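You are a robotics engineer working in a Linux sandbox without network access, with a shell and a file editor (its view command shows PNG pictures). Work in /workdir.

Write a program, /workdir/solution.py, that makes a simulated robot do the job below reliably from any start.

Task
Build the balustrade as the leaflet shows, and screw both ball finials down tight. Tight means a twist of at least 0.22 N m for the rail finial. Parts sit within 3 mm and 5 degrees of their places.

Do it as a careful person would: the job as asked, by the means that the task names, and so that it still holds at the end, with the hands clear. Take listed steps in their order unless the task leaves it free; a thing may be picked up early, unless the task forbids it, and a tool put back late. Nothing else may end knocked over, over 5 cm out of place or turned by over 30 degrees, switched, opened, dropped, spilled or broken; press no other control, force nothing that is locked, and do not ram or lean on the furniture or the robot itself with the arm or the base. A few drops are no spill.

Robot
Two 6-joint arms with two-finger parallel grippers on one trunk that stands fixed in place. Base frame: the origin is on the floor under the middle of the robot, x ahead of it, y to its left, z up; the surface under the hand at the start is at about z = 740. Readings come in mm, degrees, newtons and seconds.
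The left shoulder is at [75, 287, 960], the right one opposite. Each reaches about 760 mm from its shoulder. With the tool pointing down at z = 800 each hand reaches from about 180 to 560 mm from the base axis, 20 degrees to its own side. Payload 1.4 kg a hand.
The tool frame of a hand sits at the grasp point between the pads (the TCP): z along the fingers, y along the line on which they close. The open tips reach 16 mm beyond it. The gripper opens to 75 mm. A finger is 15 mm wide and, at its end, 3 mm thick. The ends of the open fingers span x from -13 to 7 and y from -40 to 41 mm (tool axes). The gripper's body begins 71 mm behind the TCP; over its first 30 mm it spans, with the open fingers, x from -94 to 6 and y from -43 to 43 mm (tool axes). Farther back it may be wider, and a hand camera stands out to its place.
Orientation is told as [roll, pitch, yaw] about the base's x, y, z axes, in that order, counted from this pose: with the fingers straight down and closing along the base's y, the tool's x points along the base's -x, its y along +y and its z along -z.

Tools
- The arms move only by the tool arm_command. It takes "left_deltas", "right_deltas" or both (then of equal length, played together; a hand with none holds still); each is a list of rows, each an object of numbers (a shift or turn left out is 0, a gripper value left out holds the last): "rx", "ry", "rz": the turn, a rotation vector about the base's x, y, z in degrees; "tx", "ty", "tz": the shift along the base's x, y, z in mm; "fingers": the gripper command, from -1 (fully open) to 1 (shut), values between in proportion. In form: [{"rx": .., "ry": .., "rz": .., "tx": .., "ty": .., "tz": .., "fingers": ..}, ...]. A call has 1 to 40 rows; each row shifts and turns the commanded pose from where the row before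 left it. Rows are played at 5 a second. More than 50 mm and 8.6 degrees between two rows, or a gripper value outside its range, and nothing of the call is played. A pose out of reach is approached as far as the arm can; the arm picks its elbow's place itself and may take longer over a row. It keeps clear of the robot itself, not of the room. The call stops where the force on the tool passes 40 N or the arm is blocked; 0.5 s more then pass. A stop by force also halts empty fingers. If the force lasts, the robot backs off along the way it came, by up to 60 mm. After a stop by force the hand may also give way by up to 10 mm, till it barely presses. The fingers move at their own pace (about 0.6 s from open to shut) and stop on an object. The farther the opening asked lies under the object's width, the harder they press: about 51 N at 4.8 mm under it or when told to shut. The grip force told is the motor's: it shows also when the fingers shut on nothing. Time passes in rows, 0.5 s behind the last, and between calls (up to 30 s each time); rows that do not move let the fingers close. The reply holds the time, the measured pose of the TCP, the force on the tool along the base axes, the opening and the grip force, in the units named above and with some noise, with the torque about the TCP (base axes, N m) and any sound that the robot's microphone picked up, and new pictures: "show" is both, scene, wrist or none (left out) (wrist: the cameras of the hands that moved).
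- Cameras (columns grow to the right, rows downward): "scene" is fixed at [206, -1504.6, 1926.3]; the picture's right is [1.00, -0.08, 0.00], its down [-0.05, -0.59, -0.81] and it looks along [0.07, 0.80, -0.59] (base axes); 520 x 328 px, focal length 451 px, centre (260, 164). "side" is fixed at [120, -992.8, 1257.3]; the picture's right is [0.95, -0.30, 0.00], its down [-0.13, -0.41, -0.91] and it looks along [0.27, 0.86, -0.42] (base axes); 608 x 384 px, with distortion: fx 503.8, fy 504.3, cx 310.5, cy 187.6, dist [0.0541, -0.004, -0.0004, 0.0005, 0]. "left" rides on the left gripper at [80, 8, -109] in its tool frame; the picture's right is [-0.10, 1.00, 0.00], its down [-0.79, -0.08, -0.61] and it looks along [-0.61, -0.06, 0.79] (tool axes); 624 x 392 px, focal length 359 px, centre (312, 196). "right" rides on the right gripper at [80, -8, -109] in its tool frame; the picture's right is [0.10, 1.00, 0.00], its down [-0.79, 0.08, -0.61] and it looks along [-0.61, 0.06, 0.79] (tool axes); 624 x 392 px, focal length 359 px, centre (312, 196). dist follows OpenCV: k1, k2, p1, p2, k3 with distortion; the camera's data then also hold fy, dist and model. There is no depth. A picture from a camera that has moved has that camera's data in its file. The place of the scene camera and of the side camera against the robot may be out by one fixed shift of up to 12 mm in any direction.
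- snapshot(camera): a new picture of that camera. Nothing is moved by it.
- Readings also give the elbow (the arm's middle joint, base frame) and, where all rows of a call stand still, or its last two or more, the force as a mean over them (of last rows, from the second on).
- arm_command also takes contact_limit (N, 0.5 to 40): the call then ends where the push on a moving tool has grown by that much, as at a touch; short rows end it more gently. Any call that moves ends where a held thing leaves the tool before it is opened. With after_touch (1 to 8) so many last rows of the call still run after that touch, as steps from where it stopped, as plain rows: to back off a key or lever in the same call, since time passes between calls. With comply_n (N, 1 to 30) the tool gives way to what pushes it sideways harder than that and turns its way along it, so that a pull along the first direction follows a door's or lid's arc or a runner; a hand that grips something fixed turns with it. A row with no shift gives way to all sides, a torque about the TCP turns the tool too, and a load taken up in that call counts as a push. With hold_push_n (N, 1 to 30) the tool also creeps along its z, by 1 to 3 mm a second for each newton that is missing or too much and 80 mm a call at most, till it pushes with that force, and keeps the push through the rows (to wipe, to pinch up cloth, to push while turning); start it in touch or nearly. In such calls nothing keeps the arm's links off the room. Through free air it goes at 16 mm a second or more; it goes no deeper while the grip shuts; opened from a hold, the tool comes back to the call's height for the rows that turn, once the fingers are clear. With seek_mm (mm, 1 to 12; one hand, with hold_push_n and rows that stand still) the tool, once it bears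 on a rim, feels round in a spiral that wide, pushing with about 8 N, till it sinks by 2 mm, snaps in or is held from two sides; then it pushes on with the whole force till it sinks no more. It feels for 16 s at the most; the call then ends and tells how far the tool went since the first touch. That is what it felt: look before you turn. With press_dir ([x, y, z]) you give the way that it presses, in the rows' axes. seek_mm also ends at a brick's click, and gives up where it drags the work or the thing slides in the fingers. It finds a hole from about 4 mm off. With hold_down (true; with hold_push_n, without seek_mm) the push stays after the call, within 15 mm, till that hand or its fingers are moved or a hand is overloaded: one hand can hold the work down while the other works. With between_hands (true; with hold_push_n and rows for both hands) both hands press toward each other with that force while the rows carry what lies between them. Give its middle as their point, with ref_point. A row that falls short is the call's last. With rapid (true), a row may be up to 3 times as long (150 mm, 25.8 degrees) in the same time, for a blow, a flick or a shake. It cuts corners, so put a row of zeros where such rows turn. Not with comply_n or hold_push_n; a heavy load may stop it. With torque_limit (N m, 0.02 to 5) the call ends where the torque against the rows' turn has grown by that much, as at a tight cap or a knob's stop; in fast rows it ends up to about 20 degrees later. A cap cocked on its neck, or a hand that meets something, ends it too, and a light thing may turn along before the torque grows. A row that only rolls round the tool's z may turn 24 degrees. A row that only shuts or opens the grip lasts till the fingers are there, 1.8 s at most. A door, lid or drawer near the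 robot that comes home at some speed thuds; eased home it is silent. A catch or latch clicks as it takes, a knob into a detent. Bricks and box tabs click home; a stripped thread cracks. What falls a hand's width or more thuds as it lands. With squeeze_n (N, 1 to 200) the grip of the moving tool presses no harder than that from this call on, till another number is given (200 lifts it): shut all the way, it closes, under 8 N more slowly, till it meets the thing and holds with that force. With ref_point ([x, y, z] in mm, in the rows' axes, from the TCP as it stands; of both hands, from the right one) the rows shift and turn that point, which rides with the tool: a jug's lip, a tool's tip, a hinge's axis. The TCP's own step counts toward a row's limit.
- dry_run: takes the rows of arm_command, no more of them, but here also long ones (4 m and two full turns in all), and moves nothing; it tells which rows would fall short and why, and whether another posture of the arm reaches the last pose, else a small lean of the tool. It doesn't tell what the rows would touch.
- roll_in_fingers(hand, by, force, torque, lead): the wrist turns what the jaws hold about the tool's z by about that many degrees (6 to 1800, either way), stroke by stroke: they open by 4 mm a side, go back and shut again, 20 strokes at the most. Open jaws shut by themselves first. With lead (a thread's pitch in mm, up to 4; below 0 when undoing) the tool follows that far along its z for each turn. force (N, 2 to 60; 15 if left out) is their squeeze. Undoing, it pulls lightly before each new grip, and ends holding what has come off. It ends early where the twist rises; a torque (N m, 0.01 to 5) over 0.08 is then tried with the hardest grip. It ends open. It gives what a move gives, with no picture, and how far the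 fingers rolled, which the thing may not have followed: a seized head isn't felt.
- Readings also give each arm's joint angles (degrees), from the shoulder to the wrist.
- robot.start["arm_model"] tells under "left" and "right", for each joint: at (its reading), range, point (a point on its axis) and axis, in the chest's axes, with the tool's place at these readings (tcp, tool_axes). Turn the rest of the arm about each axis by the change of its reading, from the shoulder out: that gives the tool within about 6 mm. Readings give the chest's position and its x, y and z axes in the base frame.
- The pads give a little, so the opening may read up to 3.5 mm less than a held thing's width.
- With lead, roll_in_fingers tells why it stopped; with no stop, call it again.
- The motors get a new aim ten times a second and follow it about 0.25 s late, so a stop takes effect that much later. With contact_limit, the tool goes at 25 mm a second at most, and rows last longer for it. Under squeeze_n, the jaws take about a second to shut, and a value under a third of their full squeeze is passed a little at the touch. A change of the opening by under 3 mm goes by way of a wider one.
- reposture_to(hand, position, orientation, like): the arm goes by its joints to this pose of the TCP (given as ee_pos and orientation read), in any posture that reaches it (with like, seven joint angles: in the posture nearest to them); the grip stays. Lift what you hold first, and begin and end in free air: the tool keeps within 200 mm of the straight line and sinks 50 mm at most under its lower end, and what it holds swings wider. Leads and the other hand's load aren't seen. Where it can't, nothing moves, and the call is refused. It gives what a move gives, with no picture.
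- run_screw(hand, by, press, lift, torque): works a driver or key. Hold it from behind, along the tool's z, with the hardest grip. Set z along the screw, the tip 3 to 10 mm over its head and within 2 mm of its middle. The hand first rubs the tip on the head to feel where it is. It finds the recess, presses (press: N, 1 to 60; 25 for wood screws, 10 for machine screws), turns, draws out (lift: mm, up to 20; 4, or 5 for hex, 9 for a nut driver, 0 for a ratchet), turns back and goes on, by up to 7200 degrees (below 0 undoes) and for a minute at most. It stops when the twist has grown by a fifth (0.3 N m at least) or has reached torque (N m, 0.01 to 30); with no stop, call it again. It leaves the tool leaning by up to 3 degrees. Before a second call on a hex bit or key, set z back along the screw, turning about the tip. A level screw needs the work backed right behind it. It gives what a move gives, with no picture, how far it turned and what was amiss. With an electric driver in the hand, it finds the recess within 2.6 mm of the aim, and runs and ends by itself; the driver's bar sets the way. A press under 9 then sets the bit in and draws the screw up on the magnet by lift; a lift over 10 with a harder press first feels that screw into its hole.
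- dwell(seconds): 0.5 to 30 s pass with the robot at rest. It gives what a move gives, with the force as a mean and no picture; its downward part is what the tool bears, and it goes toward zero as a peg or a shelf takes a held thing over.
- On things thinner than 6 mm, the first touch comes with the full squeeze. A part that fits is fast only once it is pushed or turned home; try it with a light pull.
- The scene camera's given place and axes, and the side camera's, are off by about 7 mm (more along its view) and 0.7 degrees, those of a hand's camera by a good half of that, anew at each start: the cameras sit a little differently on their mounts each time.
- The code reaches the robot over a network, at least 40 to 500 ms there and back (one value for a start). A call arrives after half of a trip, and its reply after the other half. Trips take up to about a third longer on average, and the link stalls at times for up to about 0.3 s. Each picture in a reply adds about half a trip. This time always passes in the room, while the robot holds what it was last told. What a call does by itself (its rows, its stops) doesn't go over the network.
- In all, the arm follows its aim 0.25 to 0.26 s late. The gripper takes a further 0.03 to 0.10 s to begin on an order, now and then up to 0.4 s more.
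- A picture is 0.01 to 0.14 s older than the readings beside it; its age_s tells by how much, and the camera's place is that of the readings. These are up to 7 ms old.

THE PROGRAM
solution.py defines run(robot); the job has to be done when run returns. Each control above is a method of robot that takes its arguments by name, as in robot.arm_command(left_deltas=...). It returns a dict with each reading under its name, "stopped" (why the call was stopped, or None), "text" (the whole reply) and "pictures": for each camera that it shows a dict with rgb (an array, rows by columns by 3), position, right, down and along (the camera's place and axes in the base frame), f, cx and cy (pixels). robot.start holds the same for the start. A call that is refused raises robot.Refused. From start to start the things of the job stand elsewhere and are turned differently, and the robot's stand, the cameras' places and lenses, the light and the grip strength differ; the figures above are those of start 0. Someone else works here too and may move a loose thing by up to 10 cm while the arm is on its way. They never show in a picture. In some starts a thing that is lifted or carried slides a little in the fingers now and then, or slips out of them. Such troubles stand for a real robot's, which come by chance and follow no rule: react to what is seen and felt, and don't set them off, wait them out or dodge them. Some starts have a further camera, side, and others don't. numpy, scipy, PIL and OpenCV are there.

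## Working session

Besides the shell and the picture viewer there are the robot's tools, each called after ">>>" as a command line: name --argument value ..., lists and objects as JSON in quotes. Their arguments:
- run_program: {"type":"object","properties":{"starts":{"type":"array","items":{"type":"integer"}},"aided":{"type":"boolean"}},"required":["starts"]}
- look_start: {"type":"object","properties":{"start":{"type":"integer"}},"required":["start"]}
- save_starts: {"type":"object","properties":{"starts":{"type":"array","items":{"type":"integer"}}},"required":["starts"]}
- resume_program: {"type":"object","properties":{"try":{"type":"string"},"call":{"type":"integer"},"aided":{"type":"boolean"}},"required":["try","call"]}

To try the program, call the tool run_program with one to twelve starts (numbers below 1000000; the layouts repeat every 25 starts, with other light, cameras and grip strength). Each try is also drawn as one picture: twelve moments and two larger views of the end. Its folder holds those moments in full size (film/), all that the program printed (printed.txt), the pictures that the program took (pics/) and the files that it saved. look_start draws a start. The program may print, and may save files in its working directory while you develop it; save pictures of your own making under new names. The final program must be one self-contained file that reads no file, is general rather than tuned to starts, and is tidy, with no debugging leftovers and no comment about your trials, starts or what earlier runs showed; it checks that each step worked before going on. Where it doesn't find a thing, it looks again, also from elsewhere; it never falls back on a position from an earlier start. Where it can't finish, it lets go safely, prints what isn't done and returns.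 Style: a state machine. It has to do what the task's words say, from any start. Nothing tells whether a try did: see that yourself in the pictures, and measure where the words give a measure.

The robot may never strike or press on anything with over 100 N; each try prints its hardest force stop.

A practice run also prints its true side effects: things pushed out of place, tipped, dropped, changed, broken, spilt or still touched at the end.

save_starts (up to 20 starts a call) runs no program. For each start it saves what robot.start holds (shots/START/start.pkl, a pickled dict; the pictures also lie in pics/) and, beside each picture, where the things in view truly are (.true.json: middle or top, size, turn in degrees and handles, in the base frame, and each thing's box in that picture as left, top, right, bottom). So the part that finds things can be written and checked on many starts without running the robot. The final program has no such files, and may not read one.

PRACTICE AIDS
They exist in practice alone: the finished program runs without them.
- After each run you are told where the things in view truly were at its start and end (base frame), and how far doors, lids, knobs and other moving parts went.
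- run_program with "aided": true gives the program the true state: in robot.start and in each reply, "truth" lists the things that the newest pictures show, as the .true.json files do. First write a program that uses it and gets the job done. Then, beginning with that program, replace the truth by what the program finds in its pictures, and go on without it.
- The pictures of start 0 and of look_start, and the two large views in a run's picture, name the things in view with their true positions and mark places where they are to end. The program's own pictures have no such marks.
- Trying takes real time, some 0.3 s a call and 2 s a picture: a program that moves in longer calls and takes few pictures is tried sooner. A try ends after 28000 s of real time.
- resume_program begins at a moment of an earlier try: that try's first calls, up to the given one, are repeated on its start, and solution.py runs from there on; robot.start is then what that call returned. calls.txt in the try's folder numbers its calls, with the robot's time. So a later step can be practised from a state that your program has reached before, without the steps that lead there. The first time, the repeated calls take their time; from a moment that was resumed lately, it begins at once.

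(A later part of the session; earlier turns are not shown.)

```bash
cd /workdir && tail -n 3 net/g7.log net/f5.log && ls src && wc -l src/* && cat src/72_towing*
```

```text
==> net/g7.log <==
114440 items 249888 weights

==> net/f5.log <==
12098 items 241872 weights
10_geometry.py
20_kinematics.py
30_arm.py
40_parts.py
50_eye.py
60_chart.py
62_floor.py
65_scene.py
70_planner.py
72_towing.py
75_lookout.py
78_hands.py
85_job.py
   135 src/10_geometry.py
   149 src/20_kinematics.py
   254 src/30_arm.py
   145 src/40_parts.py
   184 src/50_eye.py
   288 src/60_chart.py
   100 src/62_floor.py
   193 src/65_scene.py
   269 src/70_planner.py
   113 src/72_towing.py
    94 src/75_lookout.py
   235 src/78_hands.py
   203 src/85_job.py
  2362 total
# ---------------------------------------------------------------- bringing the base within reach

POST_REACH = 590.0      # farthest from a shoulder at which a finial is set on and turned with ease
TOW_HEIGHT, TOW_REACH = 112.0, 700.0


def posts_of(poses):
    along = unit_at(poses[..., 2])
    return poses[..., None, :2] + along[..., None, :] * [[-POST_X], [POST_X]]


def towed(poses, ends, pulls):
    """Where bases come to stand when one post is pulled along a line and the other trails behind."""
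    ahead = poses[..., 2] + 90 * (1 - ends)
    lag = np.radians((ahead - heading(pulls) + 180) % 360 - 180)
    after = np.degrees(2 * np.arctan(np.tan(lag / 2) * np.exp(-norm(pulls) / (2 * POST_X))) - lag)
    middles = poses[..., :2] + pulls + POST_X * (unit_at(ahead) - unit_at(ahead + after))
    return np.concatenate([middles, (poses[..., 2] + after)[..., None]], -1)


def ground_map(solids, points, margin=0.0):
    """Which points of the table the solids stand on."""
    balls = np.concatenate([points, np.broadcast_to([TABLE_Z + 12, 4], points.shape)], -1)[..., None, :]
    return np.float32(np.minimum(*(clearance(balls + [0, 0, z, 0], solids, 20) for z in (-4, 16))) < margin - 4)


class Overlap:
    """For any pose of the base: how many cells of the floor it shares with these solids, and with a margin round them."""

    def __init__(self, solids, margin):
        taken, patch = ground_map(solids, Floor.GRID, margin), Floor.CELL * (np.mgrid[-44:45, -44:45].T)
        self.cells = np.array([cv2.convertScaleAbs(cv2.filter2D(taken, -1, ground_map(Base(np.array([0, 0, yaw])).footing(), patch)))
                               for yaw in range(0, 180, 3)])

    def __call__(self, poses):
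        x, y, yaw = np.moveaxis(np.round((poses - [*Floor.GRID[0, 0], 0]) / [Floor.CELL, Floor.CELL, 3]).astype(int), -1, 0)
        return self.cells[yaw % 60, y, np.minimum(x, self.cells.shape[2] - 1)].astype(float)


class Towing:
    """Plans how to slide the base over the table, by its posts, to where all of it can be worked on."""

    def __init__(self, scene):
        self.scene, self.arms = scene, scene.arms

    def awkwardness(self, poses, spare=0.0):
        """By how many mm, roughly, bases at these poses are out of comfortable reach."""
        beyond = np.maximum(reach_to(posts_of(poses)).min(-1) - POST_REACH + spare, 0).sum(-1)
        near, railed = np.flatnonzero(beyond < 50), np.zeros(len(poses))
        axes = tool_axes(poses[near, 2, None, None] + [[0], [180]], [10, 25, 40])
        middles = np.c_[poses[near, :2], np.full(len(near), TABLE_Z + STUD_TOP + 28)][:, None, None]
        for shift in (0, spare):
            joints = np.array([arm.build.solve(middles + shift * EX, axes) for arm in self.arms])
            railed[near] += ((joint_room(joints) > 6 + shift / 4) & (joints[..., 2] > -50)).any((0, 2, 3))
        return beyond + 10 * (railed < 2) + (railed < 1) * (50 + np.maximum(reach_to(poses).min(-1) - 480, 0) / 2)

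    def openings(self, parts):
        """First pulls (post -1 or 1, and shift) of the best series of pulls, found by a wide beam search."""
        scene = self.scene
        fixed = sum(scene.furniture.values(), []) + [part.solid() for kind in ("rod", "rail") for part in scene.loose(kind)]
        touching, near, movable = Overlap(fixed, 2), Overlap(fixed, 14), Overlap([part.solid() for part in parts], 12)
        ends, angles, lengths = (grid.ravel() for grid in np.meshgrid([-1, 1], np.arange(0, 360, 15), [30, 55, 90, 130, 180]))
        pulls = lengths[:, None] * unit_at(angles)
        poses, spent, firsts, outcomes = scene.base.pose[None], np.zeros(1), None, np.full(len(pulls), np.inf)
        staying = self.awkwardness(poses, 15)[0] / 4
        for _ in range(7):
            old, way = (grid.ravel() for grid in np.mgrid[:len(poses), :len(pulls)])
            post = posts_of(poses)[old, (ends[way] + 1) // 2]
            reaches = np.array([reach_to(post), reach_to(post + pulls[way])])
            keep = ((reaches.max(0) < TOW_REACH) & (reaches.min(0) > 340)).any(1)
            old, way, stretch = old[keep], way[keep], np.maximum(reaches.max(0).min(1)[keep] - 640, 0)
            path = towed(poses[old, None], ends[way, None], pulls[way, None] * np.linspace(0.25, 1, 4)[:, None])
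            spent = (spent[old] + 1 + lengths[way] / 200 + stretch / 60 + near(path).mean(1) / 15 + touching(path).mean(1) / 2
                     + (movable(path).max(1) > movable(poses)[old] * (firsts is not None)))
            order = np.flatnonzero((spent < min(outcomes.min(), staying)) & (touching(path).max(1) <= touching(poses)[old]))
            order = order[np.argsort(spent[order])]
            order = order[np.unique(np.round(path[order, -1] / [12, 16, 5]) @ [1, 1e3, 1e6], return_index=True)[1]]
            if not len(order):
                break
            poses, spent, firsts = path[order, -1], spent[order], (way if firsts is None else firsts[old])[order]
            left = self.awkwardness(poses, 15)
            np.minimum.at(outcomes, firsts, spent + left / 4)
            order = np.argsort(spent + left / 100)[:900]
            poses, spent, firsts = poses[order], spent[order], firsts[order]
        return [(ends[way], pulls[way]) for way in np.argsort(outcomes)[:20] if outcomes[way] < staying]

    def next_pull(self):
        """The hold and the pull to go on with, and the parts that are in their way; no pull if none would help."""
        parts = [part for kind in ROUND_KINDS for part in self.scene.loose(kind)]
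        for end, pull in self.openings(parts):
            path = towed(self.scene.base.pose, end, pull * np.linspace(0.1, 1, 10)[:, None])
            swept = [solid for pose in path for solid in Base(pose).footing()]
            with suppress(NoWay):
                return (*self.hold_for(end, pull), end, pull), [part for part in parts if clearance(part.balls(), swept) < 10]
        return None, []

    def hold_for(self, end, pull):
        """The arm and the tool's axes with which a post can be held all along a pull."""
        scene, best = self.scene, (np.inf, None, None)
        shares, floors, things = np.linspace(0, 1.1, 5), scene.floors(), scene.things()
        start, loose = scene.base.point(end * POST_X, TOW_HEIGHT), things[len(scene.fixtures()):] + scene.furniture["leaflet"]
        for arm in self.arms:
            azimuths, leans = np.meshgrid(heading(start + np.r_[pull, 0] / 2 - arm.build.root) + np.arange(-60, 61, 10), [50, 55, 60, 65, 70])
            axes = tool_axes(azimuths.ravel(), leans.ravel())
            stops = [(start + 110 * UP, things)] + [
                (start + share * np.r_[pull, 0], loose + Base(towed(scene.base.pose, end, share * pull)).posts()) for share in shares]
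            costs = np.max([Planner.strain(arm, np.tile(place, (len(axes), 1)), axes, 50, floors, solids) for place, solids in stops], 0)
            best = min(best, (costs.min(), arm, axes[costs.argmin()]), key=lambda entry: entry[0])
        if not best[1]:
            raise NoWay("no hand can hold the base's post")
        return best[1:]
```

```bash
cd /workdir && cat src/85_job*
```

```text
# ---------------------------------------------------------------- the state machine

class State(Enum):
    SURVEY = auto()
    TAKE_STOCK = auto()
    SEARCH = auto()
    PLACE_BASE = auto()
    CHOOSE = auto()
    PICK = auto()
    SET_DOWN = auto()
    FIT = auto()
    CHECK = auto()
    TIGHTEN = auto()
    RECOVER = auto()
    FINISH = auto()
    DONE = auto()


class Job:
    """Each state is the method of its name, and returns the next state."""

    PATIENCE = 60       # changes of state allowed between two finished seats
    MOST_PULLS = 14

    def __init__(self, robot):
        self.robot, self.arms = robot, [Arm(robot, name) for name in SIDES]
        self.arms[0].other, self.arms[1].other = self.arms[1], self.arms[0]
        self.scene = Scene(self.arms)
        self.planner, self.towing, self.lookout = Planner(self.scene), Towing(self.scene), Lookout(self.scene)
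        self.hands = Hands(self.scene, self.planner, self.lookout)
        self.state, self.patience = State.SURVEY, self.PATIENCE
        self.seat = self.move = self.inspected = None
        self.hint = np.array([350.0, 0, TABLE_Z])       # where to begin looking for what is missing
        self.searches = self.pulls = self.attempts = 0

    def advance(self):
        try:
            self.state = getattr(self, self.state.name.lower())()
        except (Trouble, self.robot.Refused) as trouble:
            print(f"Trouble: {trouble}.")
            self.state = State.RECOVER
        self.patience -= 1
        if self.patience < 0 and self.state is not State.DONE:
            self.state = State.FINISH

    def survey(self):
        for arm in self.arms:
            arm.anchor()
        self.lookout.survey()
        return State.TAKE_STOCK

    def take_stock(self):
        scene = self.scene
        if not scene.base:
            return State.SEARCH
        for seat in scene.open_seats():
            if seat.tried and seat.kind != "finial" and self.sits(scene.occupant(seat), seat):
                self.fill(seat)
        self.seat = next((seat for seat in scene.seats if seat.kind == "finial" and seat.filled and not seat.tight), None)
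        if self.seat:
            return State.TIGHTEN
        if not scene.open_seats():
            return State.FINISH
        if not scene.loose(scene.next_seat().kind) or (scene.missing() and self.searches < 6):
            return State.SEARCH
        awkward = self.towing.awkwardness(scene.base.pose[None])[0] > 0
        return State.PLACE_BASE if awkward and self.pulls < self.MOST_PULLS else State.CHOOSE

    def search(self):
        self.searches += 1
        self.patience += 1.5
        if not self.lookout.search(self.hint):
            self.scene.floor.searched[:] = False
            self.patience -= 20
        self.scene.fit_furniture()
        return State.TAKE_STOCK

    def place_base(self):
        self.pulls += 1
        self.hands.look_at_base(1)
        pull, blockers = self.towing.next_pull()
        self.patience = self.PATIENCE
        if blockers:
            self.move = self.planner.removal(blockers[0], self.scene.base.footing())
            return State.PICK
        if not pull:
            return State.CHOOSE
        self.hands.tow(*pull)
        return State.TAKE_STOCK

    def choose(self):
        """Takes a close look at the next part, and then plans its move."""
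        scene = self.scene
        self.seat = scene.next_seat()
        inspected, self.inspected = self.inspected, None
        for part in scene.loose(self.seat.kind):
            if part.marks == inspected:
                self.move = self.planner.route(part, self.seat)
                return State.PICK
        part, before = self.planner.part_for(self.seat), scene.chart.pictures
        for mark in part.marks:
            if mark in scene.chart.marks:
                self.lookout.inspect(scene.chart.value(mark))
        for mark in part.marks:
            mark.credit -= 1.0 * (mark.seen <= before)
        if min(mark.seen for mark in part.marks) > before:
            self.inspected = part.marks
        else:
            self.lose_track(part.centre)
        if part.kind == "rail":
            scene.fit_furniture()
        return State.TAKE_STOCK

    def pick(self):
        self.attempts = 0
        self.hands.pick(self.move)
        return State.SET_DOWN if self.move.rest else State.FIT

    def set_down(self):
        self.hands.set_down(self.move)
        return State.TAKE_STOCK

    def fit(self):
        self.attempts += 1
        way = self.planner.way_in(self.move.arm, self.seat)
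        if way is None or self.attempts > 5:
            self.move.arm.shunned.append(self.move.arm.build.solve(*hand_pose(self.move.part, self.move.grip)))
            return State.SET_DOWN
        return State.CHECK if self.hands.fit(self.move.arm, self.seat, *way, helped=self.attempts > 1) else State.FIT

    def sits(self, part, seat, higher=0.0):
        return bool(part) and min(mark.seen for mark in part.marks) >= 0 and -4 < part.centre[2] - TABLE_Z - seat.z < 4 + higher

    def look_at(self, seat):
        """The part that is seen on a seat's line, if any is in three tries."""
        scene, before = self.scene, self.scene.chart.pictures
        for _ in range(3):
            for _, point, _ in scene.base.seated(seat).landmarks()[:1 + (seat.kind == "rail")]:
                self.lookout.inspect(point, 35, across=scene.base.axes[:, 0])
            part = scene.occupant(seat)
            if part and min(mark.seen for mark in part.marks) > before:
                return part

    def fill(self, seat):
        seat.filled, self.patience = True, self.PATIENCE
        print(f"Step {seat.step}: the {seat.kind} is in place.")

    def check(self):
        """A part that was felt to go in counts as seated, unless it is seen to hang higher."""
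        part = self.look_at(self.seat)
        if part and not self.sits(part, self.seat, (THREAD_LENGTH + 2) * (self.seat.kind == "finial")):
            raise Trouble(f"the {self.seat.kind} is not down in its seat")
        self.fill(self.seat)
        return State.TAKE_STOCK

    def tighten(self):
        part = self.scene.occupant(self.seat) or self.look_at(self.seat)
        if not part:
            self.seat.filled = False
            raise Trouble("the finial is not on its stud")
        tight = self.hands.tighten(self.seat, part)
        part = self.look_at(self.seat)
        if not tight or (part and not self.sits(part, self.seat)):
            raise Trouble("the finial is not tight yet")
        self.seat.tight, self.patience = True, self.PATIENCE
        return State.TAKE_STOCK

    def lose_track(self, place):
        self.hint, self.searches = place, 0
        self.scene.floor.searched[:] = False

    def recover(self):
        self.inspected = None
        self.scene.fit_furniture()
        for arm in (arm for arm in self.arms if not is_parked(arm)):
            lost = arm.held and not width_fits(arm.held.kind, arm.grip(SHUT))
            if lost:
                self.lose_track(arm.pose()[0])
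                self.scene.let_go(arm)
            self.hands.withdraw(arm)
            if lost:
                self.lookout.inspect(self.hint * FLAT + (TABLE_Z + 50) * UP, 50, (260, 330))
        if any(arm.held for arm in self.arms):
            return State.SET_DOWN if self.move.rest else State.FIT
        return State.TAKE_STOCK

    def finish(self):
        for arm in self.arms:
            with suppress(Trouble, self.robot.Refused):
                self.hands.withdraw(arm)
                if arm.held:
                    self.hands.set_down(self.move)
                self.lookout.park(arm)
        for seat in self.scene.seats:
            if not seat.filled or (seat.kind == "finial" and not seat.tight):
                print(f"Not done: step {seat.step}, the {seat.kind} is not {'tight' if seat.filled else 'in place'}.")
        return State.DONE


def run(robot):
    job = Job(robot)
    while job.state is not State.DONE:
        job.advance()
```

```bash
cd /workdir && cat src/78_hands* src/75_lookout*
```

```text
# ---------------------------------------------------------------- handling parts

FULL_SQUEEZE, LIGHT_SQUEEZE, HARDEST_PULL = 200, 15, 20
THREAD_PITCH, THREAD_LENGTH = 1.25, 7.0
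TIGHT_ENOUGH = 0.32     # N m over the arm's own friction


def width_fits(kind, gap):
    return 0.7 * 2 * SHAPES[kind].radius - 3 < gap < 2 * SHAPES[kind].radius + 5


class Hands:
    """The skills; each raises Trouble where what it sees or feels is not as it should be."""

    def __init__(self, scene, planner, lookout):
        self.scene, self.planner, self.lookout = scene, planner, lookout

    def come_over(self, arm, place, axes, **options):
        self.lookout.engage(arm).travel(arm.build.solve(place, axes), self.scene.solids(), rest=1, **options)

    def pick(self, move):
        arm, scene, kind = move.arm, self.scene, move.part.kind
        place, axes = hand_pose(move.part, move.grip)
        out = way_out(move.part, place, axes, move.rise)
        self.come_over(arm, place + out, axes, gap=move.part.opening, squeeze_n=FULL_SQUEEZE)
        view = self.lookout.look(arm)
        part = scene.refreshed(move.part)
        if not scene.fresh(part.marks) and view.bare_at(part.centre):
            raise Trouble(f"the {kind} is gone")
        if norm(part.centre - move.part.centre) > 6:
            raise Trouble(f"the {kind} has been moved")
        place, axes = hand_pose(part, move.grip)
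        arm.slide(place + 20 * unit(out))
        if norm(arm.settle(place, axes, 20 * unit(out), 1.2)) > 5:
            raise Trouble(f"the fingers do not get round the {kind}")
        if not width_fits(kind, arm.grip(SHUT)):
            raise Trouble(f"the fingers have not closed on the {kind}")
        scene.take_up(arm, part)
        arm.weight = part.shape.weight
        arm.slide(place + move.rise * unit(out), step=10, rest=1)

    def study_load(self, arm, helped, spots=()):
        """Finds how the part sits in the fingers, with the other hand's camera if need be. True if it was seen."""
        scene, marks = self.scene, arm.held.marks[arm.held.kind == "rod":]
        before = scene.chart.pictures
        for sliding in (1, 8):
            scene.allow_sliding(arm, sliding)
            sight = self.lookout.look(arm).camera()[1][:, 2]
            if helped or not scene.fresh(marks):
                for spot in spots or [scene.chart.place(mark) for mark in marks]:
                    with suppress(NoWay):
                        self.lookout.inspect(spot, 45 if arm.held.kind == "rail" else 28, across=sight)
            if min(mark.seen for mark in marks) > before:
                break
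        self.lookout.engage(arm)
        if not width_fits(arm.held.kind, arm.gap):
            raise Trouble(f"the {arm.held.kind} has left the fingers")
        held = arm.held = scene.refreshed(arm.held)
        if held.kind in ROUND_KINDS:
            axis = unit(marks[0].axis() * [1, 0, 1])
            axis *= np.sign(axis @ held.axes[:, 2]) if held.shape.reversible else 1
            if angle_between(axis, held.axes[:, 2]) > 18:
                held.axes = np.c_[np.cross(EY, axis), EY, axis]

    def release(self, arm, lands, height):
        """Lets go without strain in the arm, and rises off the part, at least until it would be at this height if held."""
        place, axes = arm.pose()
        out = way_out(lands, place, axes, height - (place + axes @ arm.held.centre)[2])
        self.scene.let_go(arm, lands)
        arm.relax(fingers=fingers_for(lands.opening), rest=3)
        arm.slide(arm.aimed_pose()[0] + out, step=15)

    def set_down(self, move):
        arm = move.arm
        for _ in range(3):
            rest, drop = self.planner.way_down(move)
            place, planned = hand_pose(rest, arm.held)
            self.come_over(arm, place + LIFT * UP, planned)
            self.study_load(arm, False)
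            place, axes = hand_pose(rest, arm.held)
            if norm(turn_vector(axes @ planned.T)) < 6:
                break
        arm.settle(place + (drop + 8) * UP, axes, 20 * UP, 2.0, tries=2)
        arm.slide(place + (drop or -1.5) * UP, step=3, rest=1)
        self.release(arm, rest, rest.centre[2] + LIFT)

    def fit(self, arm, seat, turned, drop, helped):
        """Puts the held part in its seat, letting go `drop` over it. False if the way in has to be planned anew."""
        scene = self.scene

        def pose(height):
            return hand_pose(scene.on_line(seat, height).turned(turned), arm.held)

        planned, before, seat.tried = pose(seat.hover), scene.chart.pictures, True
        self.come_over(arm, *planned)
        scene.loosen_base(0.5)
        ends = (-POST_X, POST_X) if seat.kind == "rail" else (seat.x,)
        self.study_load(arm, helped or seat.kind in LONG_KINDS, [scene.base.point(x, seat.top + 20) for x in ends])
        if max(mark.seen for mark in scene.base_marks()) <= before:
            self.look_at_base(25)
            self.lookout.engage(arm)
        place, axes = pose(seat.hover)
        if norm(place - planned[0]) > 6 or norm(turn_vector(axes @ planned[1].T)) > 4:
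            return False
        arm.settle(*pose(seat.entry + 4), 15 * UP, 0.8, tries=5)
        if seat.kind == "finial":
            self.start_thread(arm, *pose(seat.entry - 5))
        elif not self.lower(arm, pose, seat.entry - 10, seat.z + (drop or -1.5)):
            arm.relax()
            arm.slide(*pose(seat.hover), step=10)
            scene.loosen_base(1.5)
            raise Trouble(f"the {seat.kind} does not go in")
        self.release(arm, scene.on_line(seat, seat.z + THREAD_LENGTH * (seat.kind == "finial")), TABLE_Z + seat.hover)
        scene.loosen_base(1.0)
        return True

    def look_at_base(self, doubt):
        """Finds the base again, wherever near its old place it now stands."""
        scene, chart = self.scene, self.scene.chart
        scene.loosen_base(doubt)
        try:
            for _ in range(6):
                self.lookout.inspect(scene.base.point(0, 110), 45, (300, 360), scene.base.axes[:, 0])
                if scene.base_shown() > 1:
                    return
                chart.seeking_base = True
            raise Trouble("the base is not to be seen")
        finally:
            chart.seeking_base = False
            chart.drop(*chart.of(*BASE_KINDS))

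    def lower(self, arm, pose, first, last):
        """Goes down by stages, working the part loose where it catches. False if it does not even enter."""
        for stage, height in enumerate(np.linspace(first, last, 2 + int((first - last) / 25))):
            place, axes = pose(height)
            arm.slide(place, axes, step=8 if stage else 3.5, push=-0.5 * UP, rest=1)
            for radius in (2, 3.5, 5, None):
                if arm.pose()[0][2] < place[2] + 4:
                    break
                if radius is None:
                    return stage > 0
                self.wiggle(arm, place, axes, radius)
        return True

    @staticmethod
    def wiggle(arm, place, axes, radius):
        angles = np.arange(0, 450, 30)
        swell = np.minimum(1, np.minimum(angles + 30, angles[-1] - angles) / 60)[:, None]
        twists = about(2, 0.3 * radius * swell[:, 0] * np.sin(np.radians(2 * angles)))
        arm.follow(arm.build.solve(place + radius * swell * about(2, angles)[:, :, 0], twists @ axes), push=-0.8 * radius * UP, rest=1)

    @staticmethod
    def start_thread(arm, place, axes):
        centre, twists = place + axes @ arm.held.centre, about(2, -np.arange(4, 73, 4))
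        with suppress(Stopped):
            arm.slide(place, axes, step=3, rest=1)
            arm.follow(arm.build.solve(centre + twists @ (place - centre), twists @ axes), rest=1)

    def tighten(self, seat, finial):
        """Turns a finial down stroke by stroke until it stops. True once it has then stood up to a slow, firm twist."""
        lowest, gap = self.scene.base.point(seat.x, seat.z + finial.shape.holds[0]), finial.opening
        ball = lowest + max(finial.centre[2] - TABLE_Z - seat.z, 0) * UP
        arm, lean, azimuths = self.planner.orbit(lowest, gap)
        axes = tool_axes(azimuths, lean)
        places = -axes @ [-2, 0, 3]
        self.come_over(arm, ball + places[0] + LIFT * UP, axes[0], gap=gap, squeeze_n=FULL_SQUEEZE)
        arm.settle(ball + places[0], axes[0], 20 * UP)
        idle = arm.follow(arm.build.solve(ball + places, axes)[1:], rest=2)[arm.name + "_moment"][2]
        turned, seated, tight = 0.0, False, False
        while not tight and turned < 1.6 * 360 * THREAD_LENGTH / THREAD_PITCH:
            arc = arm.build.solve(ball + places, axes)
            arm.follow(arc[np.abs(arc - arm.goal).max(1).argmin()::-1])
            if not width_fits("finial", arm.grip(SHUT)):
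                raise Trouble("the fingers have not closed on the finial")
            if seated:
                twist = arm.follow(np.linspace(arc[0], arc[2], 8), rest=2)[arm.name + "_moment"][2] - idle
                seated, tight = False, twist > TIGHT_ENOUGH
            else:
                seated = self.resists(arm, arc[1:], idle)
            arm.relax(fingers=fingers_for(gap), rest=3)
            turned += azimuths[0] - azimuths[-1]
            ball[2] = max(lowest[2], ball[2] - THREAD_PITCH * (azimuths[0] - azimuths[-1]) / 360)
        arm.slide(arm.aimed_pose()[0] + LIFT * UP)
        self.scene.marked(self.scene.on_line(seat, seat.z), None, 4.0, 0.5)
        self.scene.chart.drop(*finial.marks)
        return tight

    @staticmethod
    def resists(arm, arc, idle):
        try:
            return arm.follow(arc, rest=2, torque_limit=TIGHT_ENOUGH)[arm.name + "_moment"][2] - idle > TIGHT_ENOUGH
        except Stopped:
            return True

    def tow(self, arm, axes, end, pull):
        """Pulls the base by a post, held so lightly that it can turn in the fingers."""
        scene = self.scene
        start = scene.base.point(end * POST_X, TOW_HEIGHT)
        self.come_over(arm, start + 110 * UP, axes, gap=50, squeeze_n=LIGHT_SQUEEZE)
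        arm.slide(start + 20 * UP)
        arm.settle(start, axes, 20 * UP, 1.5, tries=3)
        if not 17 < arm.grip(SHUT) < 27:
            raise Trouble("the fingers have not closed on the post")
        way = unit(np.r_[pull, 0])
        push = way * (5 + 5 * abs(way @ scene.base.axes[:, 0]))
        try:
            for share in np.r_[np.linspace(0, 1, 2 + int(norm(pull) / 30))[1:], 1, 1, 1, 1]:
                goal = start + share * np.r_[pull, 0]
                arm.slide(goal, step=6, push=push, rest=2)
                miss = (goal - arm.pose()[0])[:2]
                push[:2] += 0.8 * np.linalg.solve(arm.compliance()[:2, :2] + np.eye(2), miss)
                if norm(push) > HARDEST_PULL or (share == 1 and norm(miss) < 5):
                    break
            arm.relax(rest=1)
        finally:
            scene.move_base(towed(scene.base.pose, end, (arm.pose()[0] - start)[:2]))
        arm.open_to(50)
        arm.slide(arm.aimed_pose()[0] + 110 * UP)
        self.look_at_base(8)

    def withdraw(self, arm):
        """Opens an empty hand, and rises until hand and load are clear. A part that sticks on the base is left there."""
        if not arm.held:
            arm.relax(fingers=fingers_for(arm.gap + 12), rest=3)
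        for _ in range(8):
            (place, axes), height = arm.aimed_pose(), arm.pose()[0][2]
            higher = arm.build.solve(place + 25 * UP, axes)
            if arm.room(arm.goal[None], self.scene.solids())[0] > 20 or joint_room(higher) < 0:
                break
            arm.slide(place + 25 * UP, rest=1)
            if arm.held and self.scene.on_axis(place + axes @ arm.held.centre) and arm.pose()[0][2] < height + 8:
                self.scene.let_go(arm)
                return self.withdraw(arm)


# ---------------------------------------------------------------- looking round

PARKED = np.array([70.0, -10, -10, -20, 0, 0])
SURVEY = np.array([[40.0, -10, 15, -10, 5, 0], [25, 0, 20, -25, -40, 105], [-10, 10, 5, -20, -30, 85], [0, 0, 5, -15, 5, 10],
                   [-65, 0, 20, -15, 40, -95], [-30, -5, 25, -35, 45, -100], [-10, 25, -25, -15, 0, -105],
                   [20, 20, -15, -10, 20, -105], [20, 30, -20, -10, 40, -80]])
# The space that things on the bench may fill, as long as nothing is known of them.
UNSEEN = [Solid(np.array([400.0, 0, 850]), (700, 1200, 105)), Solid(np.array([820.0, 0, 900]), (400, 1200, 110))]
PICTURE_SPOTS = ((-0.4, -0.22), (0, -0.28), (0.4, -0.22))     # clear of the fingers


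def mirrored(joints, arm):
    return joints * np.where([1, 0, 0, 0, 1, 1], arm.build.side, 1)


def is_parked(arm):
    return np.abs(arm.goal - mirrored(PARKED, arm)).max() < 1


class Lookout:
    """Takes the hand cameras to where they see what is asked."""

    def __init__(self, scene):
        self.scene, self.arms = scene, scene.arms

    def look(self, arm):
        return self.scene.absorb(arm.picture())

    def park(self, arm, solids=None):
        if not is_parked(arm):
            arm.travel(mirrored(PARKED, arm), solids or self.scene.solids())

    def engage(self, arm):
        """Gets the other arm out of this one's way, unless it holds a part."""
        if not arm.other.held:
            self.park(arm.other)
        return arm

    def survey(self):
        views = []
        for arm in self.arms:
            self.park(arm, UNSEEN)
        for arm in self.arms:
            for joints in mirrored(SURVEY, arm):
                with suppress(Trouble):
                    arm.travel(joints, UNSEEN, 15, gap=0, rest=1)
                    views.append(arm.picture())
            self.park(arm, UNSEEN)
        self.scene.calibrate(views)
        self.scene.fit_furniture()

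    def inspect(self, point, slope=65, distances=(170, 230), across=0 * UP):
        """A picture of a point by a free hand, from about this slope and, if that can be, across this direction."""
        solids = self.scene.solids() + ([] if self.scene.base else UNSEEN)
        parked = np.array([is_parked(arm) for arm in self.arms])
        for index in np.argsort(reach_to(point) + 120 * parked + RANDOM.normal(0, 25, 2)):
            arm = self.arms[index]
            if arm.held:
                continue
            self.engage(arm)
            for farther in (1, 1.6):
                joints, eyes = arm.viewpoints(point, farther * np.array(distances), PICTURE_SPOTS, solids)
                if len(joints):
                    costs = (np.abs(joints - arm.goal).max(1) / 70 + self.hindrance(arm, point, eyes, slope, across)
                             + RANDOM.exponential(0.4, len(joints)))
                    for best in np.argsort(costs)[:3]:
                        with suppress(NoWay):
                            arm.travel(joints[best], solids, gap=0, rest=1)
                            return self.look(arm)
        raise NoWay("no camera can be brought to look there")

    def hindrance(self, arm, point, eyes, slope, across):
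        sights = unit(eyes - point)
        lines = np.linspace(point + 45 * sights, eyes, 16, axis=1)
        lines = np.concatenate([lines, np.full(lines.shape[:2] + (1,), 4.0)], -1)
        hidden = np.minimum(clearance(lines, self.scene.things() + ROBOT_BODY), arm.room_from_other(lines)) < 2
        return (4 * hidden + np.abs(90 - angle_between(sights, UP) - slope) / 15
                + 2.5 * (unit(sights * FLAT) @ unit(across * FLAT)) ** 2 + norm(eyes - point) / 150)

    def search(self, hint):
        """Looks at the place nearest to the hint where a part could lie unseen; False if there is none left."""
        places = self.scene.floor.hiding_places()
        places = places[reach_to(places).min(1) < 720]
        known = self.scene.things() + ROBOT_BODY + (self.scene.base.footing() if self.scene.base else [])
        places = places[clearance(np.c_[places, np.zeros(len(places))][:, None], known, 30) > 22]
        if not len(places):
            return False
        place = places[norm((places - hint) * FLAT).argmin()]
        with suppress(NoWay):
            self.inspect(place, 70, (260, 330))
        self.scene.floor.give_up_around(place)
        return True
```

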